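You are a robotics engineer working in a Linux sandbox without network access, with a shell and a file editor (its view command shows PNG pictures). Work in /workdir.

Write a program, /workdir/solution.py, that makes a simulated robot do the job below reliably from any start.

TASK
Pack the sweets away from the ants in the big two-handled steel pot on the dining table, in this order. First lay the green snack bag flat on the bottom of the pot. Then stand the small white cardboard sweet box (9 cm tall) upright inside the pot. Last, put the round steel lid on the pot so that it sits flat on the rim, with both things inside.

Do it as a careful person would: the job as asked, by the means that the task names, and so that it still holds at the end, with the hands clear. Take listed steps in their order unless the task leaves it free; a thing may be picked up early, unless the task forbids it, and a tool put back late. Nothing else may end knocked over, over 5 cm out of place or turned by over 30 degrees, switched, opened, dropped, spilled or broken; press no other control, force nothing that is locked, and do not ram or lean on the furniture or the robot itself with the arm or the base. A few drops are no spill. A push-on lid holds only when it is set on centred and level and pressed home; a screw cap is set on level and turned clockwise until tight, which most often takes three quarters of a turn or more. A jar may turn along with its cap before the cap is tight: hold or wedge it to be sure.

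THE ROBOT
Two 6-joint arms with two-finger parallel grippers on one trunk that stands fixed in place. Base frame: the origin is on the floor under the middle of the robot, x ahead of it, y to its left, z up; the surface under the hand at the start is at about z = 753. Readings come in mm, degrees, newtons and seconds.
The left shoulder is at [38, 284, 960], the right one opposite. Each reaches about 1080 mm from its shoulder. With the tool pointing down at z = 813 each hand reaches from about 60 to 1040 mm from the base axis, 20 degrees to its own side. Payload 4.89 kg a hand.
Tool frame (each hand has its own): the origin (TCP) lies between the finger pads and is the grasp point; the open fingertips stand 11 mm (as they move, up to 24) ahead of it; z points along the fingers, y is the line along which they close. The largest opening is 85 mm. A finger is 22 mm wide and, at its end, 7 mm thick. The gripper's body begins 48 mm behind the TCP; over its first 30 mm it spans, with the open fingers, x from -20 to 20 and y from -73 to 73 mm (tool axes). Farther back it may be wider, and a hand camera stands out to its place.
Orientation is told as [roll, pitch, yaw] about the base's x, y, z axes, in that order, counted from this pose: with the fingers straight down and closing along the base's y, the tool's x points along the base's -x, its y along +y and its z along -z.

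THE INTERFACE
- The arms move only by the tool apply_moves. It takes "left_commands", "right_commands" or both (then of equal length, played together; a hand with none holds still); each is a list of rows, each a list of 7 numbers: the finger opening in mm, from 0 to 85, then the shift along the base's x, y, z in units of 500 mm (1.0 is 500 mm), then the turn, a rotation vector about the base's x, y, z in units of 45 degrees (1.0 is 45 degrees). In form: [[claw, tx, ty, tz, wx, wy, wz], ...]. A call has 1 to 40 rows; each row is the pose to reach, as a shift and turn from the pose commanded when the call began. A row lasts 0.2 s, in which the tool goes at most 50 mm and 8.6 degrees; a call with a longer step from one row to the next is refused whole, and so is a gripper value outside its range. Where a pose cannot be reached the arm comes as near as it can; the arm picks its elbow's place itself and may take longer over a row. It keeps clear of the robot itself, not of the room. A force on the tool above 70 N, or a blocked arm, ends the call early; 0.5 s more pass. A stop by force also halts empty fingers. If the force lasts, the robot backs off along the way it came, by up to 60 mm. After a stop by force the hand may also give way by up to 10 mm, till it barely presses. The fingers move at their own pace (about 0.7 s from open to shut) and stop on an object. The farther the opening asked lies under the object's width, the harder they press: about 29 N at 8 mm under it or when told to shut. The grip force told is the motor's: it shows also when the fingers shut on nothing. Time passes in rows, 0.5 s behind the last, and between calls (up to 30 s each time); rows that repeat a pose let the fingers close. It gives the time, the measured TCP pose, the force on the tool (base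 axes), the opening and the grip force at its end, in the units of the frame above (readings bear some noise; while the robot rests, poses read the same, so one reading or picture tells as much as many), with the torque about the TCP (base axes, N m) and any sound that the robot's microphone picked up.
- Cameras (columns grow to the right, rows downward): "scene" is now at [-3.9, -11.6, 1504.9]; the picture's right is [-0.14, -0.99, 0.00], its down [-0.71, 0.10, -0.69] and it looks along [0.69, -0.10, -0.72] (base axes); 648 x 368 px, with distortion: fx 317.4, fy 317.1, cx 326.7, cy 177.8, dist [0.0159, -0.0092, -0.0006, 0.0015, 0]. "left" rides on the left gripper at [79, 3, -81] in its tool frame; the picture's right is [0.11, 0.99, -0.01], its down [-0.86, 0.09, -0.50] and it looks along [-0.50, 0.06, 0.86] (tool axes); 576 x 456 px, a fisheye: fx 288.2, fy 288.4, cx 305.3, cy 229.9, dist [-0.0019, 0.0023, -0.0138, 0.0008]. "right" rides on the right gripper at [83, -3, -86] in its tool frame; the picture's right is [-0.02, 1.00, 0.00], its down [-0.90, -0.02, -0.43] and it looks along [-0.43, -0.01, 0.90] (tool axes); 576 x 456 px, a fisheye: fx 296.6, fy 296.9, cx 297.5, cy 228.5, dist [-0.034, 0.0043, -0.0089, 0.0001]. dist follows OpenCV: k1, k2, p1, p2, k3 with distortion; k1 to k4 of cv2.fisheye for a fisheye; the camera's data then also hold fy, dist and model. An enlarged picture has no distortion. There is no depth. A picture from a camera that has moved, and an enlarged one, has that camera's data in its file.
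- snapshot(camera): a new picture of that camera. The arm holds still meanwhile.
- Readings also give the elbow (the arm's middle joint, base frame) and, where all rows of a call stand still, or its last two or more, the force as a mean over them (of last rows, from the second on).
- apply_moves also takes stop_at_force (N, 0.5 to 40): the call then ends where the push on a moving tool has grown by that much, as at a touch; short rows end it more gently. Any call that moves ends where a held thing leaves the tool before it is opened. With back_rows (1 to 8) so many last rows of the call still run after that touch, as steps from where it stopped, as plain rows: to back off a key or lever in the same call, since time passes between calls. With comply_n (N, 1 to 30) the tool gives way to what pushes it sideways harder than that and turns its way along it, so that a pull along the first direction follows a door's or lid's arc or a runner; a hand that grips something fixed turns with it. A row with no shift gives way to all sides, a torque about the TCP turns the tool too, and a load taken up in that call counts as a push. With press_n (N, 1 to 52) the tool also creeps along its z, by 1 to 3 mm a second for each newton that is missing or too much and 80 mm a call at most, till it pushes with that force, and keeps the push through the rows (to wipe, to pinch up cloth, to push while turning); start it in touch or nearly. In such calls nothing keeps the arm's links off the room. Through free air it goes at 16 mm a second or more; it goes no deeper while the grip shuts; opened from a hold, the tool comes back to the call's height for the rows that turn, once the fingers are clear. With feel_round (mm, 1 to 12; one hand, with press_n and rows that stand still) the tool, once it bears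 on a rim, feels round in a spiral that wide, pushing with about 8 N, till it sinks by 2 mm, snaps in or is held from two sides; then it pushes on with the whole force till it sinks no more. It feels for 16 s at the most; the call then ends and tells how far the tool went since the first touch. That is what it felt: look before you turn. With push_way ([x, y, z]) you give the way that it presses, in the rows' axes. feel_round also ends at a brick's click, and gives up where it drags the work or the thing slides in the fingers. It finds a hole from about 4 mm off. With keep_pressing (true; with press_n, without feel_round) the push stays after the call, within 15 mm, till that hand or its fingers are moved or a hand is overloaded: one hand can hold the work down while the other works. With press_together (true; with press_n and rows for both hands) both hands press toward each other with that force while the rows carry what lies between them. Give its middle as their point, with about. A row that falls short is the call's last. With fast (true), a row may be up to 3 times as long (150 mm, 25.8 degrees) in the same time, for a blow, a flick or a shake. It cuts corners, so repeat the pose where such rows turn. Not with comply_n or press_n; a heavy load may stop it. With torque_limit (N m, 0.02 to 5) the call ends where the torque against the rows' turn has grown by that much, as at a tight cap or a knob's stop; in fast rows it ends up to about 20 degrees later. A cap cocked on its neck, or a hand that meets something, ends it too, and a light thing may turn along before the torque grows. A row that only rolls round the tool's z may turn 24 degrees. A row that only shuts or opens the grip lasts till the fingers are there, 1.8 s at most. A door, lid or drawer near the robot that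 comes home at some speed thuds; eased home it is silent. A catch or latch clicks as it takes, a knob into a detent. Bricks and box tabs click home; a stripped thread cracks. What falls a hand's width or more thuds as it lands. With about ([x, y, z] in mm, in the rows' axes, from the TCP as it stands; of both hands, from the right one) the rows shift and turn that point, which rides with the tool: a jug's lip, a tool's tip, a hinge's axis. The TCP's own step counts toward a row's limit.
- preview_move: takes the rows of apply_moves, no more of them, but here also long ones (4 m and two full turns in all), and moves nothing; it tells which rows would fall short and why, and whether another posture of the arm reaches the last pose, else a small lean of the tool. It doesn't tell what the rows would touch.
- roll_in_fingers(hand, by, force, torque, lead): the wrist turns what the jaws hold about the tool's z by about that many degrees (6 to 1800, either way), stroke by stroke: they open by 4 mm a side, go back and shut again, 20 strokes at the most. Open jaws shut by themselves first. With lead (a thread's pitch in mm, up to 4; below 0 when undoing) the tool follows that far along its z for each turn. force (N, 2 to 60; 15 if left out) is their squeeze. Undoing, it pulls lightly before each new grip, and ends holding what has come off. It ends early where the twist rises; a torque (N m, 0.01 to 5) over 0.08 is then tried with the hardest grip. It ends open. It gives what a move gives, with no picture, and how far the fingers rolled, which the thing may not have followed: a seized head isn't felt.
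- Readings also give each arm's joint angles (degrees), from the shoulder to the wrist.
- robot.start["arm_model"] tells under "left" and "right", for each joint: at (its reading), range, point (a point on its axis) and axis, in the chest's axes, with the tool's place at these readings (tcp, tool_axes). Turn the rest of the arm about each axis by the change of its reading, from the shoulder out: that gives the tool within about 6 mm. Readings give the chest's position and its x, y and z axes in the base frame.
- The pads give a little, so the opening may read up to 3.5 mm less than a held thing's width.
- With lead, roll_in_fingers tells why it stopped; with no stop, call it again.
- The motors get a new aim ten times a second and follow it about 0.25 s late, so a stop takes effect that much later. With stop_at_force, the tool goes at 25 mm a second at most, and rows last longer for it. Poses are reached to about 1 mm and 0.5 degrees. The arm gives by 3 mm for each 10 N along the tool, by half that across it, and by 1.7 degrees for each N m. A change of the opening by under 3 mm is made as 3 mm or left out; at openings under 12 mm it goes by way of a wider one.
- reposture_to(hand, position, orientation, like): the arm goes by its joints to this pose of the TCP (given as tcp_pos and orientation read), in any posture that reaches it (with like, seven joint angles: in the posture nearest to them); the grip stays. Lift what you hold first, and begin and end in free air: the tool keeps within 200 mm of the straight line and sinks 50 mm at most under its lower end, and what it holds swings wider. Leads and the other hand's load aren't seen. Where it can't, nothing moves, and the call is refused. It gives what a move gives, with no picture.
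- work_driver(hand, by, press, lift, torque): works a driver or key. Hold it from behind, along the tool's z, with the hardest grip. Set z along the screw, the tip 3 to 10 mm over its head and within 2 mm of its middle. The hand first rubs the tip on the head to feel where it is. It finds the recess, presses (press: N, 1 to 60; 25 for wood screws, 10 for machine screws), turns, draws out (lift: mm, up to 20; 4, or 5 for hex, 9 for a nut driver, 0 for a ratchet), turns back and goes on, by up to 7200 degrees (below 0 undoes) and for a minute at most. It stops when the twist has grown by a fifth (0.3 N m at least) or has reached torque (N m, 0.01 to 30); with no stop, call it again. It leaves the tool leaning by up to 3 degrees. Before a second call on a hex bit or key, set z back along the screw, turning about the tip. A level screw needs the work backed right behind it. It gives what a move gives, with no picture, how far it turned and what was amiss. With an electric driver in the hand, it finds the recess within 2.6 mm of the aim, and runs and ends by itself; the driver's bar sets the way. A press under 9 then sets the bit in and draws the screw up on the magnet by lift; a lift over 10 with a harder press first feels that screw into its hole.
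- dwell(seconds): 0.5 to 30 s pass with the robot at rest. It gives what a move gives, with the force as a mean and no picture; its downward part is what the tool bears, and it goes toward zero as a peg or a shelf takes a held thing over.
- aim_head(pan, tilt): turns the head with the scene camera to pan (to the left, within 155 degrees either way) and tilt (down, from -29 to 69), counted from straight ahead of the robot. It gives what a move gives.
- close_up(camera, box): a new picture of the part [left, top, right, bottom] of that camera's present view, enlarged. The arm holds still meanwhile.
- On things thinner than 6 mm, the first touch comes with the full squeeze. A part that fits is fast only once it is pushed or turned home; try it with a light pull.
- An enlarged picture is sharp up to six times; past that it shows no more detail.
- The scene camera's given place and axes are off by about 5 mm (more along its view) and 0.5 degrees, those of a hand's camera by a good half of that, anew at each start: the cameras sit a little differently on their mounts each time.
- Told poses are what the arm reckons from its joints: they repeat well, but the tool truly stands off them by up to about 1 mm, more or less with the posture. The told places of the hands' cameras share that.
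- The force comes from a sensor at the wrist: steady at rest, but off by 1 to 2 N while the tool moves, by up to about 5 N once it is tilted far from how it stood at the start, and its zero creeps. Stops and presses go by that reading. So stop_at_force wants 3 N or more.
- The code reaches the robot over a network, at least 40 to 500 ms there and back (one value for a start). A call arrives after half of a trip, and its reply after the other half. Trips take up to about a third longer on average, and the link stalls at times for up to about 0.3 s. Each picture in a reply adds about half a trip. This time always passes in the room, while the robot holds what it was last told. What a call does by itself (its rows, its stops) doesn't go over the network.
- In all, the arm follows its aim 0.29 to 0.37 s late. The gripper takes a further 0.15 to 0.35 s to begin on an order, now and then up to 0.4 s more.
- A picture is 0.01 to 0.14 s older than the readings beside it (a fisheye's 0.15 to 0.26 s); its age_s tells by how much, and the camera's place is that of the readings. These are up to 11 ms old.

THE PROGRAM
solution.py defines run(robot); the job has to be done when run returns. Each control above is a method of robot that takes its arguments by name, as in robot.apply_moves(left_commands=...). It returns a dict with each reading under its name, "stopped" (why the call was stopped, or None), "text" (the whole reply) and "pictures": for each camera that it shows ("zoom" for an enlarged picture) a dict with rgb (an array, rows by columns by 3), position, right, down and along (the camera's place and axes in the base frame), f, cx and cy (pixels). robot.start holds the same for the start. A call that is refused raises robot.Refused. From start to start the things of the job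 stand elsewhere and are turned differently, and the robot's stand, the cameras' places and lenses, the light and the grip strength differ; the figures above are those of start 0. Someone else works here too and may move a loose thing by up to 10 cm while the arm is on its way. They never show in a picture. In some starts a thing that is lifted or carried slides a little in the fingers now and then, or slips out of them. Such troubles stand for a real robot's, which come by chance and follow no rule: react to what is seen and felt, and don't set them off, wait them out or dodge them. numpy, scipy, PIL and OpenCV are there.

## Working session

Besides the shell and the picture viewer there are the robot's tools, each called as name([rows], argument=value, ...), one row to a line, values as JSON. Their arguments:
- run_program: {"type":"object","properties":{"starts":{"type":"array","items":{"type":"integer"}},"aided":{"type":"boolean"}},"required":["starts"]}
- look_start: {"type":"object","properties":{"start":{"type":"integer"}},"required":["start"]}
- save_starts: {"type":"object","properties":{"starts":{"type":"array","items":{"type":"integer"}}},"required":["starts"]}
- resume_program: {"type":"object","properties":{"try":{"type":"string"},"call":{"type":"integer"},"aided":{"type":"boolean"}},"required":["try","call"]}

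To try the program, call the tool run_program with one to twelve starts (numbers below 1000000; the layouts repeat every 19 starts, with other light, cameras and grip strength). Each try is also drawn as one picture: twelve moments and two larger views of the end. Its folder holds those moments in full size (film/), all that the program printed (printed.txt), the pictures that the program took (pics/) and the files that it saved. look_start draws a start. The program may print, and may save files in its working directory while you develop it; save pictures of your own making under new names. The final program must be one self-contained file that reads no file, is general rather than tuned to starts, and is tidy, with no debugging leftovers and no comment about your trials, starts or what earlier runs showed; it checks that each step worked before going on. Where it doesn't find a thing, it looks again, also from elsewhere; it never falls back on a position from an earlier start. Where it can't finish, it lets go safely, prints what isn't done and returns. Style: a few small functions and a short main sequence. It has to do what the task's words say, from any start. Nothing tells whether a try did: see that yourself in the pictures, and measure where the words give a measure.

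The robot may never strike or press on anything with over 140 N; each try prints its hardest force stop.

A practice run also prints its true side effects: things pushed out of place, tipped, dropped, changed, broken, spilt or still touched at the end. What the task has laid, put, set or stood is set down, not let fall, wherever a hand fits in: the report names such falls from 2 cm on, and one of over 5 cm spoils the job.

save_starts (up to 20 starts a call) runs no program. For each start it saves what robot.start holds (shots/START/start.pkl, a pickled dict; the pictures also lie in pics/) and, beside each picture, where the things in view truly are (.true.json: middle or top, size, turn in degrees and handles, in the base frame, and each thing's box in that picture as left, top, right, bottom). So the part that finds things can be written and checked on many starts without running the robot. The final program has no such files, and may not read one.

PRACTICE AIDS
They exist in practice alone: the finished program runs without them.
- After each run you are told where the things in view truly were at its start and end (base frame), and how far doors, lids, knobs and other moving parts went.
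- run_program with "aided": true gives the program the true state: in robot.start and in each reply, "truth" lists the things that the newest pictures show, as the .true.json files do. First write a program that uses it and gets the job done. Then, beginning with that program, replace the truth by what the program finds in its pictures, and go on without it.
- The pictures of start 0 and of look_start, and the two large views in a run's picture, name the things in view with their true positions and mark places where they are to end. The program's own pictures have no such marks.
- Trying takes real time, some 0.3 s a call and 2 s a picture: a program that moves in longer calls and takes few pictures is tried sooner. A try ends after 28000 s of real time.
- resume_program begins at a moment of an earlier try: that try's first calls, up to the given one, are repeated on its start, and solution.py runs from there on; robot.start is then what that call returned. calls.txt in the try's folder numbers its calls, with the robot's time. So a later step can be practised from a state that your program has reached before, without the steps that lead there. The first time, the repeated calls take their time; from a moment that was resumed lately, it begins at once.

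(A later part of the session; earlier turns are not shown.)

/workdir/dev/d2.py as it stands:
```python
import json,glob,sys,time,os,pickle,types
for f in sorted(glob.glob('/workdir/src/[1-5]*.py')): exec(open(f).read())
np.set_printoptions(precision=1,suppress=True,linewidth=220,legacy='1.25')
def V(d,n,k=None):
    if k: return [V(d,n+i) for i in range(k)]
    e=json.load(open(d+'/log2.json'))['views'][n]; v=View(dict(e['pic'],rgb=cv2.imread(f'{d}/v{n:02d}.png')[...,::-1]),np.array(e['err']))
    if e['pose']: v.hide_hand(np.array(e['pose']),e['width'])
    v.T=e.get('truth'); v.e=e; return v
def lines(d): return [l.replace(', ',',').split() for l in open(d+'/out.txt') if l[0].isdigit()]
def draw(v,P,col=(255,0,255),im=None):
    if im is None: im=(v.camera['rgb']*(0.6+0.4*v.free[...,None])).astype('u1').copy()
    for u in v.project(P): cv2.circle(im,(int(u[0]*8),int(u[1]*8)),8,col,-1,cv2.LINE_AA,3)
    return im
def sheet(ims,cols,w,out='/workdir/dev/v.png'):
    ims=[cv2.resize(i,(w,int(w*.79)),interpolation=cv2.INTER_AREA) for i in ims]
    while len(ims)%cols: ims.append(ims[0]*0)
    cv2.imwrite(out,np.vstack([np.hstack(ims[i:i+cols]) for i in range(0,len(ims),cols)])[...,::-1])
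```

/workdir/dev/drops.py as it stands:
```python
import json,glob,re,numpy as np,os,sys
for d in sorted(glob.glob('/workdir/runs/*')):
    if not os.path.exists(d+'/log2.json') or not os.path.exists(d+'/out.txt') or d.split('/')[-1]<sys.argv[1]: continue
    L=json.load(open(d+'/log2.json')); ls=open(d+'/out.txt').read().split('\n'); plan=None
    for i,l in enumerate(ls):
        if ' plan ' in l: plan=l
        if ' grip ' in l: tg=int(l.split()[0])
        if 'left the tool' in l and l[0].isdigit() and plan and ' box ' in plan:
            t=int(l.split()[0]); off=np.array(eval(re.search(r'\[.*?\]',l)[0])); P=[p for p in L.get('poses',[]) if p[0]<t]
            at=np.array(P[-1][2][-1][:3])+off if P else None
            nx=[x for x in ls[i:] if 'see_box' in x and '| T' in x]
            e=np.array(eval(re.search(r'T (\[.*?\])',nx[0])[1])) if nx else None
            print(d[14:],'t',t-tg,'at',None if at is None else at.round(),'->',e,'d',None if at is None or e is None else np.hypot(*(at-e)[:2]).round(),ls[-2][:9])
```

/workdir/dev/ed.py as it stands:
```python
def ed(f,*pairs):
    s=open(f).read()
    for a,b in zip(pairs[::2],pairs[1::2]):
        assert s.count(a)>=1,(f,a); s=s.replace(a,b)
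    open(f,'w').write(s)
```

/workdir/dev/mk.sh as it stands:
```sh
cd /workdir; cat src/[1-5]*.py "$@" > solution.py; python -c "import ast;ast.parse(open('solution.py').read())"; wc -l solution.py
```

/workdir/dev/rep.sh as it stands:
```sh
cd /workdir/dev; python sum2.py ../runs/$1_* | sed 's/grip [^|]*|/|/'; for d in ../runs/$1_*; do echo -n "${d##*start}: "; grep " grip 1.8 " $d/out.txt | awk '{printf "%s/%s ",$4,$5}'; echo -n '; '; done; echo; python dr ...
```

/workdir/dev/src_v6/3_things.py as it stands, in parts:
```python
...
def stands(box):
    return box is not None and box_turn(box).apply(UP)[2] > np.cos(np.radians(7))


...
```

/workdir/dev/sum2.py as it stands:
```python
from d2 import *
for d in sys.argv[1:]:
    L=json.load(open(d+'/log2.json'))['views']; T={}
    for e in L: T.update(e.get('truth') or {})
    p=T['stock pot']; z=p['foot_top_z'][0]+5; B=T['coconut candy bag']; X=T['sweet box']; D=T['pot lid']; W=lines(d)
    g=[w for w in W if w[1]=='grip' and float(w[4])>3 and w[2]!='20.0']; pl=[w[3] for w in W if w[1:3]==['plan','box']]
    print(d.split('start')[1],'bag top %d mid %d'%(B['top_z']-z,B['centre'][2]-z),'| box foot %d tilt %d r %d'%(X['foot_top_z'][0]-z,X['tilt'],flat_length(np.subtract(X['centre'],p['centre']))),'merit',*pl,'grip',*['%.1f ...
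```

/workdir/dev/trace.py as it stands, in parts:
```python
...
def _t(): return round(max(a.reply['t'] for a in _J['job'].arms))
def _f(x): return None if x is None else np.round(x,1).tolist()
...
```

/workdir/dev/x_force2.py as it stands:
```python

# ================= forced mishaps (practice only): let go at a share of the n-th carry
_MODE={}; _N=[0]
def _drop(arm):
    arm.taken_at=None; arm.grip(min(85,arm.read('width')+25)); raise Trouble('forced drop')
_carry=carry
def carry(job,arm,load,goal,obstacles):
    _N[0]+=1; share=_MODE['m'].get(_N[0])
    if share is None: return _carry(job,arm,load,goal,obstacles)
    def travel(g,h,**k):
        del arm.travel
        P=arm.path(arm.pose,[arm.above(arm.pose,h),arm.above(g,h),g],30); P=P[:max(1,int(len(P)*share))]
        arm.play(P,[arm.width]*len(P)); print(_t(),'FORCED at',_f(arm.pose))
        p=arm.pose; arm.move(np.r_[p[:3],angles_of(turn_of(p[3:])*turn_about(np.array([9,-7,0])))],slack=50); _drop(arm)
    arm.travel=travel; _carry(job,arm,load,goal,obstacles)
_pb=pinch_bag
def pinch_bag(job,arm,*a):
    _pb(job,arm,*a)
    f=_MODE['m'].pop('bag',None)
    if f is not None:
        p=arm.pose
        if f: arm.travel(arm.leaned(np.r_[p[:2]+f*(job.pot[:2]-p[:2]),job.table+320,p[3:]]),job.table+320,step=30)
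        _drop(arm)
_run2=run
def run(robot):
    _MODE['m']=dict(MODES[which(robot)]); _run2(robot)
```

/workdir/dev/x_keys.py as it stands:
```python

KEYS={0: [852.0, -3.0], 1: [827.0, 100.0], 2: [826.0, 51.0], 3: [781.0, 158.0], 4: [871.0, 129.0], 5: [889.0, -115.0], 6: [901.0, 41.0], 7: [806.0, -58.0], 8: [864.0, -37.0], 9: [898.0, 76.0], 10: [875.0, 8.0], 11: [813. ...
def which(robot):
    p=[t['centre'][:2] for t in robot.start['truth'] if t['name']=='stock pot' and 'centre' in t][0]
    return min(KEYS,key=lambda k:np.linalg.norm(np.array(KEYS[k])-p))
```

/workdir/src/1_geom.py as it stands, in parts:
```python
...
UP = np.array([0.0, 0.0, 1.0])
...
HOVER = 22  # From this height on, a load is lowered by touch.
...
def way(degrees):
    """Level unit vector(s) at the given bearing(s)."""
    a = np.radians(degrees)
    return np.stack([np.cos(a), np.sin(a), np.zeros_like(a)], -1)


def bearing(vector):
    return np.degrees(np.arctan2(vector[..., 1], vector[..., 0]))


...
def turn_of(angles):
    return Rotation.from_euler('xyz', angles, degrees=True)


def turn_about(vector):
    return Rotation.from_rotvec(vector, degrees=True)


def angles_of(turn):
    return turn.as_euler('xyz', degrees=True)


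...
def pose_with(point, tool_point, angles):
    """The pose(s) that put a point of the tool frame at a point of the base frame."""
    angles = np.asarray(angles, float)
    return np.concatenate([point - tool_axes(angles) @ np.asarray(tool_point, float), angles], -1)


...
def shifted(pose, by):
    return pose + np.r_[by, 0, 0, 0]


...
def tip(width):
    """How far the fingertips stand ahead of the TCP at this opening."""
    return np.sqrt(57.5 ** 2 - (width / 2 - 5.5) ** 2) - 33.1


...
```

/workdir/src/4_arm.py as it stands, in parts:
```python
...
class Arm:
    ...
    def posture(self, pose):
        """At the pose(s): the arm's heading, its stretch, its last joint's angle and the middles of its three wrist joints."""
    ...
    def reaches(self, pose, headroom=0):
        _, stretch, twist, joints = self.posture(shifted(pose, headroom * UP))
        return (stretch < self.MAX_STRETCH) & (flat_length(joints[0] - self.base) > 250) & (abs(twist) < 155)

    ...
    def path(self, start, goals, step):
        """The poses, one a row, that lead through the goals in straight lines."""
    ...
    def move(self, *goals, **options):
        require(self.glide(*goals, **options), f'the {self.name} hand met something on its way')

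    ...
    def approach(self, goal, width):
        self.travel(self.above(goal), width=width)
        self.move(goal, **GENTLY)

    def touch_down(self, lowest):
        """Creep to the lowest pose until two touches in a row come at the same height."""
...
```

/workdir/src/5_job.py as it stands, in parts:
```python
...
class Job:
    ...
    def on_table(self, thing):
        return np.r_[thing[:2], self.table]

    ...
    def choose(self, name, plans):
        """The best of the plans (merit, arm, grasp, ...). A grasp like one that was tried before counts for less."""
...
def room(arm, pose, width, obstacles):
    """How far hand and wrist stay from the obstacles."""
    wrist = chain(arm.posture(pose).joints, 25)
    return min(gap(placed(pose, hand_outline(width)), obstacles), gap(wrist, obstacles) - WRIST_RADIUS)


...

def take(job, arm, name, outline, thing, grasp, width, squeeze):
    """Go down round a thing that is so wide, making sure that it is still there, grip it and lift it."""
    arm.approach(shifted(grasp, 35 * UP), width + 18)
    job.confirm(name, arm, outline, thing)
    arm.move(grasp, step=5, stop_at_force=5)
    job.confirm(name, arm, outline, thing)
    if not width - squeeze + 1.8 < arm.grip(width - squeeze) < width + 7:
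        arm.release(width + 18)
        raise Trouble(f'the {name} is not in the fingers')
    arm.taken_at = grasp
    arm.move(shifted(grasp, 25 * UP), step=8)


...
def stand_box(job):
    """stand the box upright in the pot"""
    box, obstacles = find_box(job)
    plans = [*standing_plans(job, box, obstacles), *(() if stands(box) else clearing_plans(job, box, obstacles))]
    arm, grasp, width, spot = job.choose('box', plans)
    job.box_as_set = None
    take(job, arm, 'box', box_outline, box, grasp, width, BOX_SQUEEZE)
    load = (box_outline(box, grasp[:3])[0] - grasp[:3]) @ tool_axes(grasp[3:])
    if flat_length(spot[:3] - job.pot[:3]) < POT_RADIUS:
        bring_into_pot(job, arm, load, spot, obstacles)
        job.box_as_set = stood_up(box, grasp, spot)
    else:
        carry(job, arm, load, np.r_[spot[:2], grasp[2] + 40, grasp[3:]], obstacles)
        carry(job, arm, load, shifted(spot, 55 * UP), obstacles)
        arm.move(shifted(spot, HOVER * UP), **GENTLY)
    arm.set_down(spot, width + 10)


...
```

run_program(starts=[212,10,222,230,231,232,233,234], aided=true)

```text
start 212: the program ran to its end; ended at 397 s after 159 calls; force stops 0; side effects: none; picture: runs/055_start212/film.png
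truly, at the start (base frame, mm): coconut candy bag middle [479.0, -9.0, 770.0]; sweet box middle [458.0, -116.0, 799.0], turned 163.0 degrees; pot lid middle [507.0, 264.0, 778.0], turned 95.0 degrees; stock pot middle [781.0, 158.0, 831.0], turned 99.0 degrees; vitamin tub middle [638.0, -179.0, 928.0], turned 145.0 degrees; milk powder tin middle [642.0, -182.0, 833.0], turned 144.0 degrees; tea box middle [471.0, -284.0, 796.0], turned 112.0 degrees; small glass middle [477.0, -353.0, 799.0], turned 83.0 degrees; tea glass middle [739.0, -69.0, 811.0], turned 82.0 degrees
truly, at the end (base frame, mm): pot lid middle [782.0, 157.0, 928.0], turned 95.0 degrees; stock pot middle [781.0, 158.0, 831.0], turned 99.0 degrees; small glass middle [477.0, -353.0, 799.0], turned 83.0 degrees; tea box middle [471.0, -284.0, 796.0], turned 112.0 degrees
Trouble: the load slipped out of the fingers.
Done.

start 10: the program ran to its end; ended at 322 s after 130 calls; force stops 0; side effects: none; picture: runs/055_start10/film.png
truly, at the start (base frame, mm): coconut candy bag middle [573.0, -169.0, 755.0]; sweet box middle [686.0, -242.0, 783.0], turned -155.0 degrees; pot lid middle [605.0, 99.0, 763.0], turned 107.0 degrees; stock pot middle [875.0, 8.0, 816.0], turned 103.0 degrees; vitamin tub middle [817.0, -376.0, 916.0], turned 137.0 degrees; tea glass middle [796.0, -231.0, 796.0], turned 138.0 degrees; milk powder tin middle [820.0, -379.0, 819.0], turned 137.0 degrees; tea box middle [569.0, -447.0, 781.0], turned 106.0 degrees; small glass middle [595.0, -513.0, 784.0], turned 94.0 degrees
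truly, at the end (base frame, mm): pot lid middle [876.0, 8.0, 913.0], turned 110.0 degrees; stock pot middle [875.0, 8.0, 816.0], turned 103.0 degrees; tea box middle [569.0, -447.0, 781.0], turned 106.0 degrees; small glass middle [595.0, -513.0, 784.0], turned 94.0 degrees
Done.

start 222: the program ran to its end; ended at 342 s after 130 calls; force stops 0; side effects: none; picture: runs/055_start222/film.png
truly, at the start (base frame, mm): coconut candy bag middle [497.0, -225.0, 755.0]; sweet box middle [453.0, -391.0, 785.0], turned 154.0 degrees; pot lid middle [557.0, 28.0, 762.0], turned 105.0 degrees; stock pot middle [809.0, -72.0, 816.0], turned 84.0 degrees; vitamin tub middle [684.0, -399.0, 919.0], turned 99.0 degrees; milk powder tin middle [685.0, -404.0, 820.0], turned 99.0 degrees; tea glass middle [777.0, -321.0, 796.0], turned 85.0 degrees; tea box middle [463.0, -503.0, 783.0], turned 94.0 degrees; small glass middle [490.0, -570.0, 783.0], turned 80.0 degrees; omelette plate middle [892.0, -438.0, 755.0], turned 92.0 degrees
truly, at the end (base frame, mm): coconut candy bag middle [828.0, -69.0, 760.0]; pot lid middle [809.0, -72.0, 912.0], turned 88.0 degrees; stock pot middle [809.0, -72.0, 816.0], turned 84.0 degrees; vitamin tub middle [684.0, -399.0, 919.0], turned 99.0 degrees; tea box middle [463.0, -503.0, 783.0], turned 94.0 degrees; small glass middle [490.0, -570.0, 783.0], turned 80.0 degrees
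Done.

start 230: the program ran to its end; ended at 343 s after 133 calls; force stops 0; side effects: none; picture: runs/055_start230/film.png
truly, at the start (base frame, mm): coconut candy bag middle [518.0, -111.0, 760.0]; sweet box middle [598.0, -200.0, 791.0], turned 27.0 degrees; pot lid middle [542.0, 142.0, 768.0], turned 111.0 degrees; stock pot middle [826.0, 51.0, 821.0], turned 108.0 degrees; vitamin tub middle [741.0, -358.0, 922.0], turned 49.0 degrees; tea glass middle [726.0, -195.0, 801.0], turned 108.0 degrees; milk powder tin middle [738.0, -362.0, 824.0], turned 48.0 degrees; tea box middle [497.0, -385.0, 789.0], turned 78.0 degrees; small glass middle [502.0, -455.0, 789.0], turned 81.0 degrees
truly, at the end (base frame, mm): pot lid middle [827.0, 50.0, 918.0], turned 115.0 degrees; stock pot middle [826.0, 51.0, 821.0], turned 108.0 degrees; small glass middle [502.0, -455.0, 789.0], turned 81.0 degrees; tea box middle [497.0, -385.0, 789.0], turned 78.0 degrees; vitamin tub middle [741.0, -358.0, 922.0], turned 49.0 degrees
Done.

start 231: the program ran to its end; ended at 336 s after 133 calls; force stops 0; side effects: none; picture: runs/055_start231/film.png
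truly, at the start (base frame, mm): coconut candy bag middle [479.0, -9.0, 770.0]; sweet box middle [458.0, -116.0, 799.0], turned 163.0 degrees; pot lid middle [507.0, 264.0, 778.0], turned 95.0 degrees; stock pot middle [781.0, 158.0, 831.0], turned 99.0 degrees; vitamin tub middle [638.0, -179.0, 928.0], turned 145.0 degrees; milk powder tin middle [642.0, -182.0, 833.0], turned 144.0 degrees; tea glass middle [739.0, -69.0, 811.0], turned 82.0 degrees; tea box middle [471.0, -284.0, 796.0], turned 112.0 degrees; small glass middle [477.0, -353.0, 799.0], turned 83.0 degrees
truly, at the end (base frame, mm): pot lid middle [780.0, 157.0, 928.0], turned 94.0 degrees; stock pot middle [781.0, 158.0, 831.0], turned 99.0 degrees; small glass middle [477.0, -353.0, 799.0], turned 83.0 degrees; tea box middle [471.0, -284.0, 796.0], turned 112.0 degrees
Done.

start 232: the program ran to its end; ended at 331 s after 133 calls; force stops 0; side effects: none; picture: runs/055_start232/film.png
truly, at the start (base frame, mm): coconut candy bag middle [577.0, -40.0, 757.0]; sweet box middle [564.0, -182.0, 785.0], turned 115.0 degrees; pot lid middle [587.0, 220.0, 765.0], turned 94.0 degrees; stock pot middle [871.0, 129.0, 818.0], turned 104.0 degrees; vitamin tub middle [722.0, -255.0, 918.0], turned 85.0 degrees; milk powder tin middle [722.0, -260.0, 820.0], turned 85.0 degrees; tea box middle [570.0, -316.0, 783.0], turned 104.0 degrees; small glass middle [578.0, -384.0, 786.0], turned 84.0 degrees; tea glass middle [873.0, -109.0, 798.0], turned 108.0 degrees
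truly, at the end (base frame, mm): pot lid middle [872.0, 129.0, 915.0], turned 96.0 degrees; stock pot middle [871.0, 129.0, 818.0], turned 104.0 degrees; small glass middle [578.0, -384.0, 786.0], turned 84.0 degrees
Done.

start 233: the program ran to its end; ended at 342 s after 134 calls; force stops 0; side effects: none; picture: runs/055_start233/film.png
truly, at the start (base frame, mm): coconut candy bag middle [566.0, -221.0, 767.0]; sweet box middle [581.0, -338.0, 796.0], turned -152.0 degrees; pot lid middle [634.0, 24.0, 775.0], turned 87.0 degrees; stock pot middle [889.0, -115.0, 828.0], turned 94.0 degrees; vitamin tub middle [747.0, -453.0, 933.0], turned 46.0 degrees; milk powder tin middle [743.0, -456.0, 832.0], turned 46.0 degrees; tea box middle [499.0, -487.0, 794.0], turned 76.0 degrees; small glass middle [494.0, -558.0, 796.0], turned 71.0 degrees; tea glass middle [852.0, -345.0, 808.0], turned 63.0 degrees
truly, at the end (base frame, mm): coconut candy bag middle [908.0, -115.0, 772.0]; pot lid middle [890.0, -115.0, 925.0], turned 69.0 degrees; stock pot middle [889.0, -115.0, 828.0], turned 94.0 degrees; tea box middle [499.0, -487.0, 794.0], turned 76.0 degrees; small glass middle [494.0, -558.0, 796.0], turned 71.0 degrees; vitamin tub middle [747.0, -453.0, 933.0], turned 46.0 degrees
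Done.

start 234: the program ran to its end; ended at 364 s after 149 calls; force stops 0; side effects: none; picture: runs/055_start234/film.png
truly, at the start (base frame, mm): coconut candy bag middle [592.0, -93.0, 765.0]; sweet box middle [602.0, -301.0, 796.0], turned 155.0 degrees; pot lid middle [644.0, 152.0, 773.0], turned 108.0 degrees; stock pot middle [901.0, 41.0, 826.0], turned 74.0 degrees; vitamin tub middle [725.0, -321.0, 924.0], turned 88.0 degrees; milk powder tin middle [724.0, -326.0, 828.0], turned 88.0 degrees; tea box middle [556.0, -370.0, 794.0], turned 94.0 degrees; small glass middle [562.0, -436.0, 794.0], turned 78.0 degrees; tea glass middle [823.0, -242.0, 806.0], turned 114.0 degrees
truly, at the end (base frame, mm): pot lid middle [902.0, 42.0, 923.0], turned 112.0 degrees; stock pot middle [901.0, 41.0, 826.0], turned 74.0 degrees; small glass middle [562.0, -436.0, 794.0], turned 78.0 degrees; tea box middle [556.0, -370.0, 794.0], turned 94.0 degrees; vitamin tub middle [725.0, -321.0, 924.0], turned 88.0 degrees
Trouble: the lid is no longer where it was.
Done.
```

```bash
cd /workdir && bash dev/rep.sh 055; for d in runs/055_*; do echo -n "${d##*start}: "; grep "unmoved near_rim" $d/out.txt | awk '{printf "%s %s ",$4,$6; if (NR<3) printf "(%s%s) ",$10,$11}'; echo; done; grep " grip 1.8" runs/055_*/out.txt | wc -l
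```

```text
10 bag top 28 mid 14 | box foot 0 tilt 0 r 79 merit 10.0 | lid off 1.0 dz 97 tilt 0 minconf 0.89
212 bag top 28 mid 14 | box foot 0 tilt 0 r 86 merit 14.7 | lid off 1.4 dz 97 tilt 0 minconf 0.74
222 bag top 28 mid 14 | box foot 0 tilt 0 r 80 merit 14.2 | lid off 0.0 dz 96 tilt 0 minconf 0.7
230 bag top 29 mid 15 | box foot 0 tilt 0 r 81 merit 13.9 | lid off 1.4 dz 97 tilt 0 minconf 0.79
231 bag top 28 mid 14 | box foot 0 tilt 0 r 80 merit 14.9 | lid off 1.4 dz 97 tilt 0 minconf 0.73
232 bag top 28 mid 14 | box foot 0 tilt 0 r 77 merit 13.8 | lid off 1.0 dz 97 tilt 0 minconf 0.76
233 bag top 28 mid 14 | box foot 0 tilt 0 r 76 merit 14.1 | lid off 1.0 dz 97 tilt 0 minconf 0.8
234 bag top 28 mid 14 | box foot 0 tilt 0 r 77 merit 3.6 | lid off 1.4 dz 97 tilt 0 minconf 0.79
10: 1.6/0.5 ; 212: 1.2/0.2 1.6/0.1 1.2/1.4 ; 222: 2.9/0.2 1.1/1.9 ; 230: 1.9/0.1 1.1/1.4 ; 231: 2.0/0.1 1.2/0.9 ; 232: 1.6/0.1 1.6/0.6 ; 233: 1.6/0.0 1.6/0.1 2.8/0.1 1.6/1.1 ; 234: 1.1/1.2 ; 
212/out.txt-304 STOP left left [-274.7, 107.1, -82.1] [-1.8, 0.9, -1.3] stopped in row 5 (left hand)
234/out.txt-273 unmoved lid_outline v41 False 0.04 [-0.5, 0.9] F [0.0, 0.1]
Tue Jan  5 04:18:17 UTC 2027
10: v19 0.94 ([0.4,0.0]) v20 0.92 ([0.8,0.0]) v31 0.96 v32 0.93 v43 0.95 v44 0.94 
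212: v19 0.95 ([1.1,0.0]) v20 0.74 ([0.9,0.0]) v31 0.95 v32 0.94 v53 0.96 v54 0.98 
222: v19 0.9 ([0.1,1.5]) v20 0.7 ([0.1,1.7]) v31 0.82 v32 0.79 v43 0.91 v44 0.95 
230: v19 0.91 ([1.4,0.1]) v20 0.79 ([0.9,0.1]) v31 0.94 v32 0.92 v43 0.96 v44 0.96 
231: v19 0.89 ([1.4,0.1]) v20 0.73 ([1.3,0.1]) v31 0.92 v32 0.87 v43 0.92 v44 0.98 
232: v19 0.76 ([0.3,0.0]) v20 0.76 ([0.1,0.0]) v31 0.88 v32 0.81 v43 0.84 v44 0.88 
233: v19 0.8 ([0.1,0.5]) v20 0.93 ([0.1,0.8]) v31 0.87 v32 0.8 v43 0.89 v44 0.9 
234: v19 0.84 ([2.0,0.0]) v20 0.81 ([1.8,0.0]) v31 0.85 v32 0.79 v52 0.9 v53 0.89 
17
```

```bash
cd /workdir && ls runs | tail -3 && wc -l src/* solution.py && cat dev/t12.py && grep -n "" runs/053_start214/calls.txt | sed -n '88,104p' | tr '\n' ' ' && grep "FORCED\|Trouble" runs/053_start214/out.txt | head -3
```

```text
055_start232
055_start233
055_start234
   121 src/1_geom.py
   162 src/2_vision.py
   147 src/3_things.py
   167 src/4_arm.py
   450 src/5_job.py
  1128 solution.py
  2175 total
from d2 import *
from multiprocessing import Pool
cv2.setNumThreads(1)
st=pickle.load(open('../shots/0/start.pkl','rb')); R=types.SimpleNamespace(start=st)
def clearance(P,T):
    r={}
    for k in ('vitamin tub','milk powder tin','tea box','small glass','tea glass','stock pot','pot lid'):
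        if k not in T: continue
        t=T[k]; rad={'tea box':35,'stock pot':118,'pot lid':17}.get(k,t['size'][0]/2); d=P-t['centre']
        r[k]=np.hypot(np.maximum(flat_length(d)-rad,0),np.maximum(d[:,2]-t['size'][2]/2,0)).min()
    k=min(r,key=r.get); return round(r[k]),k
def one(a):
    d,c,S=a; views=V(d,c[1][0],len(c[1])); T={}
    for v in views: T.update(v.T)
    t=T['sweet box']; box=see_box(views,np.array(c[2]),c[3])
    o='%s L%d v%d tilt %d '%(d[8:].replace('_start','/'),int(d.split('start')[1])%19,c[1][0],t['tilt'])
    if box is None: return o+'None'
    job=Job(R); job.pot=np.array(S['pot']); job.table=job.pot[2]-150; job.bag=np.array(S['bag']); job.free_place=job.on_table(S['free'])
    job.locate=lambda *a:(box,views); job.make_way=lambda *a:0; job.head_view=lambda:0; job.confirm_pot=lambda v:1/0
    if t['tilt']>10: job.tried['box'].append(np.zeros((3,3)))
    t0=time.process_time(); box,obstacles=find_box(job); t1=time.process_time()
    plans=[*standing_plans(job, box, obstacles), *(() if stands(box) else clearing_plans(job, box, obstacles))]
    if not plans: return o+'no plan'
    arm,grasp,width,spot=job.choose('box',plans); rows=[]; H=[]; t2=time.process_time()
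    def play(poses,widths,**k): rows.extend(poses); arm.reply={arm.name+'_tcp_pos':poses[-1][:3],arm.name+'_orientation':poses[-1][3:]}; return True
    arm.play=play; play([shifted(grasp,25*UP)],0); arm.width=width-5.5
    tr=arm.travel; arm.travel=lambda g,h,**k:(H.append(round(h-grasp[2])),tr(g,h,step=10))
    load = (box_outline(box, grasp[:3])[0] - grasp[:3]) @ tool_axes(grasp[3:])
    try:
        if flat_length(spot[:3] - job.pot[:3]) < POT_RADIUS: bring_into_pot(job, arm, load, spot, obstacles)
        else: carry(job, arm, load, np.r_[spot[:2], grasp[2] + 40, grasp[3:]], obstacles); carry(job, arm, load, shifted(spot, 55 * UP), obstacles)
    except ZeroDivisionError: pass
    t3=time.process_time(); rows=np.array([r for r in rows if flat_length(r-grasp)>3] or rows)
    return o+'merit %.0f %s lifts %s load %s hand %s  cpu %.0f %.0f %.1f'%(max(p[0] for p in plans),arm.name[0],H,clearance(placed(rows,load).reshape(-1,3),T),clearance(placed(rows,hand_outline(width)).reshape(-1,3),T),t1-t0,t2-t1,t3-t2)
J=[]
for d in sys.argv[1:]:
    L=json.load(open(d+'/log2.json')); C={(c[0],c[1][0]):c for c in L['calls']}; S={}; seen=[]
    pots=np.array([v['truth']['stock pot']['centre'] for v in L['views'] if 'stock pot' in v['truth']])
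    if np.ptp(pots,axis=0).max()>3: print(d,'pot moved',np.ptp(pots,axis=0))
    for w in lines(d):
        if w[1]=='see_pot' and w[2].endswith('+3') and w[3]!='None': S['pot']=eval(w[3])
        if w[1]=='see_bag' and w[3]!='None':
            if w[2].endswith('+3'): S['bag']=eval(w[3])
            else: S.setdefault('free',eval(w[3]))
        if w[1]=='see_box' and 'T' in w and w[2].endswith('+4') and w[3]!='None':
            t=np.array(eval(w[w.index('T')+1]))
            if all(np.linalg.norm(t-s)>15 for s in seen): seen.append(t); J.append((d,C['see_box',int(w[2][1:-2])],dict(S)))
with Pool(2) as p: print(*p.map(one,J),sep='\n')
88:88 206.9 s apply_moves 89:89 207.0 s snapshot 90:90 208.9 s apply_moves 91:91 209.0 s snapshot 92:92 211.3 s apply_moves 93:93 211.4 s snapshot 94:94 213.7 s apply_moves 95:95 213.8 s snapshot 96:96 226.3 s apply_moves 97:97 226.4 s close_up 98:98 231.1 s apply_moves 99:99 231.2 s snapshot 100:100 235.7 s apply_moves 101:101 235.8 s snapshot 102:102 238.7 s apply_moves 103:103 238.8 s snapshot 104:104 245.5 s apply_moves 181 FORCED at [716.9, -164.5, 1008.4, 0.9, 14.1, -3.9]
Trouble: forced drop.
Trouble: no hand can get at the box and bring it to the pot.
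```

```bash
cd /workdir && python - <<'E'
import sys; sys.path.insert(0,'dev')
from ed import ed
ed('src/5_job.py','''def take(job, arm, name''','''def dragging_plans(job, box, obstacles):
    """The ways to put the shut fingertips on a fallen box and draw it a little toward where the bag was."""
    top, pull = 2 * box[:3] - job.on_table(box), 50 * way(bearing(job.free_place - box[:3]))
    for arm, lean, heading, yaw in itertools.product(job.arms, (10, 25, 40), range(0, 360, 30), range(0, 360, 90)):
        touch = pose_with(top, [0, 0, tip(0)], angles_of(turn_of([0, lean, heading]) * turn_about(yaw * UP)))
        free = min(room(arm, pose, 0, obstacles) for pose in (touch, shifted(touch, pull))) if arm.reaches(touch, 80) else 0
        if free > 2:
            yield min(free, 15) - lean / 10 - abs(arm.posture(touch).twist) / 100, arm, touch, pull


def drag_box(job, box, obstacles):
    arm, touch, pull = job.choose('box', dragging_plans(job, box, obstacles))
    arm.approach(shifted(touch, HOVER * UP), 0)
    arm.touch_down(shifted(touch, -5 * UP))
    arm.move(shifted(arm.pose, pull), step=2, slack=40, press_n=4, push_way=[0, 0, -1])


def take(job, arm, name''','''    arm, grasp, width, spot = job.choose('box', plans)
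''','''    if not plans and job.box is None and not stands(box):
        return drag_box(job, box, obstacles)
    arm, grasp, width, spot = job.choose('box', plans)
''')
E
grep "see_pot.*+3\|see_bag.*+[34] \[\| cal " runs/053_start214/out.txt | head -8 | cut -c1-220; ls dev/x_*; cat dev/x_res*.py 2>/dev/null | head -30
```

```text
26 cal [633.7, 24.8, 752.7, 119.6, 0.0, 0.0] 0.98 [-1.1, -0.6, -0.7, 0.3, 0.1, 0.0]
50 cal [632.8, 25.2, 754.8, 119.6, -0.0, 0.0] 0.97 [1.6, 1.0, -6.2, 0.0, -0.1, -0.0]
62 see_pot v9+3 [888.5, -113.9, 903.8, 118.5] m1.17 0.99 | T [889.0, -115.0, 828.0] yaw 94.0 tilt 0
72 see_bag v12+4 [565.3, -219.1, 770.2, 84.9, 1.1, 2.6, -2.0, -0.7, 3.1, -3.1, -0.9, -3.4, -1.1, 0.5, -2.3, -0.9] m2.08 0.95 | T [566.0, -221.0, 767.0] top 27 z [15, 16, 16, 15]
138 see_pot v20+3 [888.5, -113.7, 903.7, 118.5] m1.12 0.99 | T [889.0, -115.0, 828.0] yaw 94.0 tilt 0
138 see_bag v20+3 [908.0, -109.5, 775.2, 179.0, 0.0, 1.4, -0.8, -0.3, 2.3, -0.0, 0.1, -2.0, -1.1, 0.2, -1.7, 0.5] m2.08 0.88 | T [909.0, -111.0, 772.0] top 32 z [22, 22, 21, 21]
200 see_pot v30+3 [888.5, -113.8, 903.7, 118.5] m1.10 0.99 | T [889.0, -115.0, 828.0] yaw 94.0 tilt 0
200 see_bag v30+3 [908.7, -109.5, 775.2, 179.2, 0.8, 1.6, -1.1, -1.0, 2.4, -3.6, -0.5, -2.2, -3.3, 0.7, -1.8, 0.3] m2.08 0.9 | T [909.0, -111.0, 772.0] top 32 z [22, 22, 21, 21]
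dev/x_bag.py
dev/x_carry.py
dev/x_crack.py
dev/x_force.py
dev/x_force2.py
dev/x_keys.py
dev/x_lay.py
dev/x_m.py
dev/x_modes.py
dev/x_pat.py
dev/x_pinch.py
dev/x_resume.py
dev/x_side.py
dev/x_soft.py
dev/x_stuck.py
dev/x_stuck_full.py
dev/x_swivel.py
dev/x_var.py

_ji2=Job.__init__
def _jinit2(self,robot):
    _ji2(self,robot); self.tried['box'].append(np.zeros((3,3)))
Job.__init__=_jinit2
_sb=stand_box
def stand_box(job):
    """stand the box"""
    if job.free_place is None: job.free_place=job.lid_place+[-45,-250,0]
    _sb(job)
```

```bash
cd /workdir && sh dev/mk.sh dev/trace.py dev/x_resume.py
```

```text
1157 solution.py
```

resume_program(try="053_start214", call=96, aided=true)

```text
start 214: the program ran to its end; ended at 764 s after 194 calls; force stops 0; side effects: none; picture: runs/056_start214/film.png
truly, at the start (base frame, mm): coconut candy bag middle [566.0, -221.0, 767.0]; sweet box middle [581.0, -338.0, 796.0], turned -152.0 degrees; pot lid middle [634.0, 24.0, 775.0], turned 87.0 degrees; stock pot middle [889.0, -115.0, 828.0], turned 94.0 degrees; vitamin tub middle [747.0, -453.0, 933.0], turned 46.0 degrees; milk powder tin middle [743.0, -456.0, 832.0], turned 46.0 degrees; tea box middle [499.0, -487.0, 794.0], turned 76.0 degrees; tea glass middle [852.0, -345.0, 808.0], turned 63.0 degrees; small glass middle [494.0, -558.0, 796.0], turned 71.0 degrees
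truly, at the end (base frame, mm): coconut candy bag middle [909.0, -111.0, 772.0]; pot lid middle [889.0, -114.0, 925.0], turned 68.0 degrees; stock pot middle [889.0, -115.0, 828.0], turned 94.0 degrees; tea box middle [499.0, -487.0, 794.0], turned 76.0 degrees; small glass middle [494.0, -558.0, 796.0], turned 71.0 degrees; vitamin tub middle [747.0, -453.0, 933.0], turned 46.0 degrees
Done.
```

```bash
cd /workdir && grep "plan \|STOP\|Trouble\|see_box.*| T\|heard" runs/056_start214/out.txt | sed 's/\] m.*| T/] | T/' | cut -c1-150; cat > dev/x_potmove.py <<'E'

# ================= simulated move of the pot (practice only): the program believes it elsewhere until it has come down
_lb=lower_bag
def lower_bag(job,arm,*a):
    if 'off' in _MODE:
        off=np.r_[_MODE.pop('off'),0,0]; job.pot=job.pot+off; job.pot_from_head=job.pot_from_head+off
        def once(): del job.pot_in_place; return True
        job.pot_in_place=once
    r=_lb(job,arm,*a); print(_t(),'pot now',_f(job.pot)); return r
_run3=run
def run(robot):
    k=which(robot); _MODE['off']=(25+13*(k%6))*way(k*77)[:2]; print('off',_f(_MODE['off'])); _run3(robot)
E
cat > dev/x_modes.py <<'E'

MODES={k:{} for k in range(19)}
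MODES.update({7:{2:0.5},8:{2:0.55},9:{2:0.5},10:{2:0.5},13:{'bag':0.3},14:{'bag':0.1}})
ROUNDS=13
E
sh dev/mk.sh dev/trace.py dev/x_keys.py dev/x_modes.py dev/x_force2.py dev/x_potmove.py
```

```text
282 see_box v9+3 None m0.92 0.37 0.45 m0.78 0.51 0.55 m1.19 0.45 0.41 | T [753.0, -78.0, 777.0] yaw 161.0 tilt 90
296 see_box v12+4 [752.9, -75.7, 776.8, 71.4, 47.9, 28.7, 86.3, -0.0, 89.4] | T [753.0, -78.0, 777.0] yaw 161.0 tilt 90
311 plan box 12.5 left [744, -71, 821, 0, -25, -30] [-37, -34, 0]
332 STOP left left [0.1, -0.3, 10.1] [-0.3, 0.1, 1.2] 
333 STOP left left [-0.0, -0.3, 10.1] [-0.1, 0.2, 1.2] 
358 see_box v17+3 None m0.90 0.37 0.44 m0.78 0.5 0.59 m1.18 0.49 0.41 | T [748.0, -107.0, 777.0] yaw 162.0 tilt 90
371 see_box v20+4 [747.4, -105.9, 777.1, 71.5, 47.8, 28.7, 86.2, -0.0, 89.5] | T [748.0, -107.0, 777.0] yaw 162.0 tilt 90
371 plan box 12.5 right [737, -106, 822, 0, -25, 0] [-40, -30, 0]
399 STOP right left [0.3, 0.6, 9.8] [0.3, 0.7, 0.8] 
401 STOP right left [0.2, 0.6, 9.8] [0.5, 0.7, 1.1] 
425 see_box v25+3 None m0.91 0.37 0.41 m0.78 0.53 0.55 m1.19 0.45 0.41 | T [745.0, -133.0, 777.0] yaw -18.0 tilt 90
439 see_box v28+4 [744.5, -131.8, 777.2, 71.7, 47.8, 28.7, 86.2, -0.0, 89.7] | T [745.0, -133.0, 777.0] yaw -18.0 tilt 90
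439 plan box -19.9 right [733, -156, 796, 13, 30, -102] 29 [613, -234, 798, 0, 30, -21]
486 STOP right left [-0.1, 0.2, 5.6] [-0.9, -0.9, 1.4] 
488 STOP right left [-0.1, 0.2, 5.6] [-0.6, -1.0, 1.7] 
509 see_box v35+3 None m0.92 0.39 0.43 m0.79 0.51 0.55 m1.19 0.42 0.41 | T [587.0, -224.0, 777.0] yaw 69.0 tilt 90
523 see_box v38+4 [587.1, -223.0, 777.4, 158.7, 47.8, 28.7, 86.1, 0.0, 90.3] | T [587.0, -224.0, 777.0] yaw 69.0 tilt 90
523 plan box 0.5 right [546, -207, 790, 0, 45, 159] 29 [576, -220, 841, 0, -45, -21]
571 STOP right left [0.0, 0.1, 9.1] [0.4, 1.3, 0.0] 
572 STOP right left [-0.1, 0.2, 9.1] [1.1, 1.1, 0.1] 
593 see_box v45+3 None m0.93 0.33 0.44 m0.79 0.49 0.49 m1.19 0.44 0.4 | T [590.0, -225.0, 796.0] yaw 159.0 tilt 0
607 see_box v48+4 [589.5, -223.6, 796.5, 159.4, 48.0, 28.8, 86.5, -0.0, 0.4] | T [590.0, -225.0, 796.0] yaw 159.0 tilt 0
607 plan box 14.9 right [591, -219, 842, 0, 16, 69] 48 [816, -109, 848, 0, 16, -4]
653 STOP right left [0.6, -0.1, 9.9] [0.3, -0.6, 0.0] 
654 STOP right left [0.6, -0.1, 9.7] [0.6, 0.1, 0.4] 
676 see_box v57+3 [810.4, -105.5, 802.2, 85.2, 47.7, 28.6, 85.9, -0.7, -1.6] | T [811.0, -108.0, 801.0] yaw 86.0 tilt 0
700 plan lid -5 right [637, 55, 798, 0, -6, 39] [888, -114, 950, 0, -6, 20]
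736 STOP right left [0.2, -0.2, 7.6] [0.5, 0.6, -2.0] 
738 STOP right left [0.3, -0.2, 7.6] [0.1, 0.4, -1.6] 
1194 solution.py
```

run_program(starts=[235,236,237,238,239,240,241,242], aided=true)

```text
start 235: the program ran to its end; ended at 618 s after 243 calls; force stops 0; side effects: none; picture: runs/057_start235/film.png
truly, at the start (base frame, mm): coconut candy bag middle [484.0, -205.0, 770.0]; sweet box middle [460.0, -342.0, 800.0], turned -74.0 degrees; pot lid middle [531.0, 47.0, 778.0], turned 79.0 degrees; stock pot middle [806.0, -58.0, 831.0], turned 98.0 degrees; vitamin tub middle [594.0, -426.0, 936.0], turned 138.0 degrees; milk powder tin middle [598.0, -429.0, 836.0], turned 138.0 degrees; tea glass middle [761.0, -313.0, 811.0], turned 125.0 degrees; tea box middle [450.0, -483.0, 798.0], turned 94.0 degrees
truly, at the end (base frame, mm): coconut candy bag middle [824.0, -62.0, 775.0]; pot lid middle [808.0, -58.0, 928.0], turned 61.0 degrees; stock pot middle [806.0, -58.0, 831.0], turned 98.0 degrees; vitamin tub middle [594.0, -426.0, 936.0], turned 138.0 degrees; tea box middle [450.0, -483.0, 798.0], turned 94.0 degrees; milk powder tin middle [598.0, -429.0, 836.0], turned 138.0 degrees; small glass middle [476.0, -548.0, 799.0], turned 107.0 degrees
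off [-38.0, 0.7]
Trouble: forced drop.
Done.

start 236: the program ran to its end; ended at 575 s after 222 calls; force stops 0; side effects: none; picture: runs/057_start236/film.png
truly, at the start (base frame, mm): coconut candy bag middle [550.0, -180.0, 757.0]; sweet box middle [522.0, -331.0, 787.0], turned -94.0 degrees; pot lid middle [580.0, 76.0, 764.0], turned 78.0 degrees; stock pot middle [864.0, -37.0, 818.0], turned 110.0 degrees; vitamin tub middle [724.0, -416.0, 926.0], turned 138.0 degrees; milk powder tin middle [728.0, -419.0, 825.0], turned 138.0 degrees; tea box middle [527.0, -451.0, 784.0], turned 98.0 degrees; tea glass middle [768.0, -282.0, 798.0], turned 107.0 degrees; small glass middle [530.0, -524.0, 786.0], turned 80.0 degrees
truly, at the end (base frame, mm): sweet box middle [895.0, -100.0, 792.0], turned -154.0 degrees; pot lid middle [864.0, -37.0, 915.0], turned 56.0 degrees; stock pot middle [864.0, -37.0, 818.0], turned 110.0 degrees; vitamin tub middle [724.0, -416.0, 926.0], turned 138.0 degrees; tea box middle [527.0, -451.0, 784.0], turned 98.0 degrees; small glass middle [530.0, -524.0, 786.0], turned 80.0 degrees
off [-12.3, -49.5]
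Trouble: forced drop.
Trouble: the load slipped out of the fingers.
Done.

start 237: the program ran to its end; ended at 680 s after 249 calls; force stops 0; side effects: none; picture: runs/057_start237/film.png
truly, at the start (base frame, mm): coconut candy bag middle [576.0, -86.0, 773.0]; sweet box middle [561.0, -249.0, 802.0], turned -110.0 degrees; pot lid middle [593.0, 168.0, 781.0], turned 114.0 degrees; stock pot middle [898.0, 76.0, 835.0], turned 89.0 degrees; vitamin tub middle [736.0, -306.0, 943.0], turned 53.0 degrees; milk powder tin middle [733.0, -310.0, 841.0], turned 53.0 degrees; tea box middle [563.0, -351.0, 800.0], turned 120.0 degrees; small glass middle [571.0, -430.0, 802.0], turned 82.0 degrees; tea glass middle [856.0, -152.0, 815.0], turned 86.0 degrees
truly, at the end (base frame, mm): pot lid middle [898.0, 75.0, 931.0], turned 122.0 degrees; stock pot middle [898.0, 76.0, 835.0], turned 89.0 degrees; small glass middle [571.0, -430.0, 802.0], turned 82.0 degrees; tea box middle [565.0, -352.0, 800.0], turned 120.0 degrees; vitamin tub middle [736.0, -306.0, 943.0], turned 53.0 degrees
off [57.0, -29.1]
Trouble: forced drop.
Trouble: the right hand met something on its way.
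Trouble: the lid is no longer where it was.
Done.

start 238: the program ran to its end; ended at 574 s after 231 calls; force stops 0; side effects: none; picture: runs/057_start238/film.png
truly, at the start (base frame, mm): coconut candy bag middle [573.0, -169.0, 755.0]; sweet box middle [686.0, -242.0, 783.0], turned -155.0 degrees; pot lid middle [605.0, 99.0, 763.0], turned 107.0 degrees; stock pot middle [875.0, 8.0, 816.0], turned 103.0 degrees; vitamin tub middle [817.0, -376.0, 916.0], turned 137.0 degrees; tea box middle [569.0, -447.0, 781.0], turned 106.0 degrees
truly, at the end (base frame, mm): pot lid middle [873.0, 8.0, 913.0], turned 111.0 degrees; stock pot middle [875.0, 8.0, 816.0], turned 103.0 degrees; tea box middle [569.0, -447.0, 781.0], turned 106.0 degrees; small glass middle [595.0, -513.0, 784.0], turned 94.0 degrees
off [49.5, 59.0]
Trouble: forced drop.
Done.

start 239: the program ran to its end; ended at 336 s after 138 calls; force stops 0; side effects: none; picture: runs/057_start239/film.png
truly, at the start (base frame, mm): coconut candy bag middle [483.0, -240.0, 770.0]; sweet box middle [519.0, -444.0, 801.0], turned 101.0 degrees; pot lid middle [552.0, 5.0, 777.0], turned 90.0 degrees; stock pot middle [813.0, -151.0, 831.0], turned 94.0 degrees; vitamin tub middle [654.0, -500.0, 932.0], turned 41.0 degrees; milk powder tin middle [650.0, -503.0, 834.0], turned 40.0 degrees; tea box middle [415.0, -511.0, 798.0], turned 87.0 degrees; tea glass middle [752.0, -364.0, 811.0], turned 68.0 degrees; small glass middle [413.0, -577.0, 798.0], turned 72.0 degrees
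truly, at the end (base frame, mm): coconut candy bag middle [831.0, -154.0, 775.0]; pot lid middle [812.0, -151.0, 927.0], turned 69.0 degrees; stock pot middle [813.0, -151.0, 831.0], turned 94.0 degrees; vitamin tub middle [654.0, -500.0, 932.0], turned 41.0 degrees; tea box middle [415.0, -511.0, 798.0], turned 87.0 degrees; small glass middle [413.0, -577.0, 798.0], turned 72.0 degrees; milk powder tin middle [650.0, -503.0, 834.0], turned 40.0 degrees
off [-54.2, 71.9]
Done.

start 240: the program ran to its end; ended at 403 s after 144 calls; force stops 0; side effects: none; picture: runs/057_start240/film.png
truly, at the start (base frame, mm): coconut candy bag middle [502.0, -109.0, 757.0]; sweet box middle [528.0, -318.0, 785.0], turned 65.0 degrees; pot lid middle [526.0, 144.0, 764.0], turned 96.0 degrees; stock pot middle [800.0, 57.0, 818.0], turned 77.0 degrees; vitamin tub middle [658.0, -333.0, 919.0], turned 73.0 degrees; milk powder tin middle [656.0, -338.0, 821.0], turned 72.0 degrees; tea box middle [488.0, -388.0, 782.0], turned 98.0 degrees; small glass middle [542.0, -442.0, 785.0], turned 33.0 degrees; tea glass middle [773.0, -178.0, 798.0], turned 98.0 degrees
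truly, at the end (base frame, mm): pot lid middle [800.0, 56.0, 914.0], turned 101.0 degrees; stock pot middle [800.0, 57.0, 818.0], turned 77.0 degrees; vitamin tub middle [658.0, -333.0, 919.0], turned 73.0 degrees; tea box middle [488.0, -388.0, 782.0], turned 98.0 degrees; small glass middle [542.0, -442.0, 785.0], turned 33.0 degrees
off [-22.8, -10.2]
Done.

start 241: the program ran to its end; ended at 507 s after 237 calls; force stops 0; side effects: none; picture: runs/057_start241/film.png
truly, at the start (base frame, mm): coconut candy bag middle [497.0, -225.0, 755.0]; sweet box middle [453.0, -391.0, 785.0], turned 154.0 degrees; pot lid middle [557.0, 28.0, 762.0], turned 105.0 degrees; stock pot middle [809.0, -72.0, 816.0], turned 84.0 degrees; vitamin tub middle [684.0, -399.0, 919.0], turned 99.0 degrees; milk powder tin middle [685.0, -404.0, 820.0], turned 99.0 degrees; tea box middle [463.0, -503.0, 783.0], turned 94.0 degrees
truly, at the end (base frame, mm): coconut candy bag middle [587.0, -143.0, 755.0]; sweet box middle [453.0, -391.0, 785.0], turned 154.0 degrees; pot lid middle [557.0, 28.0, 762.0], turned 105.0 degrees; stock pot middle [809.0, -72.0, 816.0], turned 84.0 degrees; vitamin tub middle [684.0, -399.0, 919.0], turned 99.0 degrees; tea box middle [463.0, -503.0, 783.0], turned 94.0 degrees; small glass middle [490.0, -570.0, 783.0], turned 80.0 degrees; milk powder tin middle [685.0, -404.0, 820.0], turned 99.0 degrees
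off [7.3, -37.3]
Trouble: forced drop.
Trouble: no hand can get at the bag and bring it to the pot.
Trouble: no hand can get at the bag and bring it to the pot.
Trouble: no hand can get at the bag and bring it to the pot.
Trouble: no hand can get at the bag and bring it to the pot.
Trouble: no hand can get at the bag and bring it to the pot.
Trouble: no hand can get at the bag and bring it to the pot.
Trouble: no hand can get at the bag and bring it to the pot.
Trouble: no hand can get at the bag and bring it to the pot.
Trouble: no hand can get at the bag and bring it to the pot.
Trouble: no hand can get at the bag and bring it to the pot.
Trouble: no hand can get at the bag and bring it to the pot.
Not done: lay the bag flat in the pot; stand the box upright in the pot; put the lid flat on the pot's rim

start 242: the program ran to its end; ended at 1119 s after 361 calls; force stops 0; side effects: none; picture: runs/057_start242/film.png
truly, at the start (base frame, mm): coconut candy bag middle [493.0, -21.0, 765.0]; sweet box middle [548.0, -168.0, 796.0], turned -97.0 degrees; pot lid middle [511.0, 235.0, 773.0], turned 101.0 degrees; stock pot middle [815.0, 142.0, 826.0], turned 95.0 degrees; vitamin tub middle [648.0, -241.0, 931.0], turned 92.0 degrees; milk powder tin middle [648.0, -245.0, 831.0], turned 92.0 degrees; tea box middle [483.0, -298.0, 793.0], turned 118.0 degrees
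truly, at the end (base frame, mm): coconut candy bag middle [822.0, 145.0, 779.0]; stock pot top [815.0, 142.0, 756.0], turned 95.0 degrees; sweet box middle [493.0, -19.0, 796.0], turned 88.0 degrees; pot lid middle [511.0, 235.0, 773.0], turned 101.0 degrees; stock pot middle [815.0, 142.0, 826.0], turned 95.0 degrees; vitamin tub middle [648.0, -241.0, 931.0], turned 92.0 degrees; small glass middle [517.0, -361.0, 794.0], turned 63.0 degrees; tea box middle [483.0, -298.0, 793.0], turned 118.0 degrees
off [51.0, -1.8]
Trouble: forced drop.
Trouble: the left hand met something on its way.
Trouble: the left hand met something on its way.
Trouble: the left hand met something on its way.
Trouble: the left hand met something on its way.
Trouble: the left hand met something on its way.
Trouble: the bag's seal is not in the fingers.
Trouble: the load slipped out of the fingers.
Not done: stand the box upright in the pot; put the lid flat on the pot's rim
```

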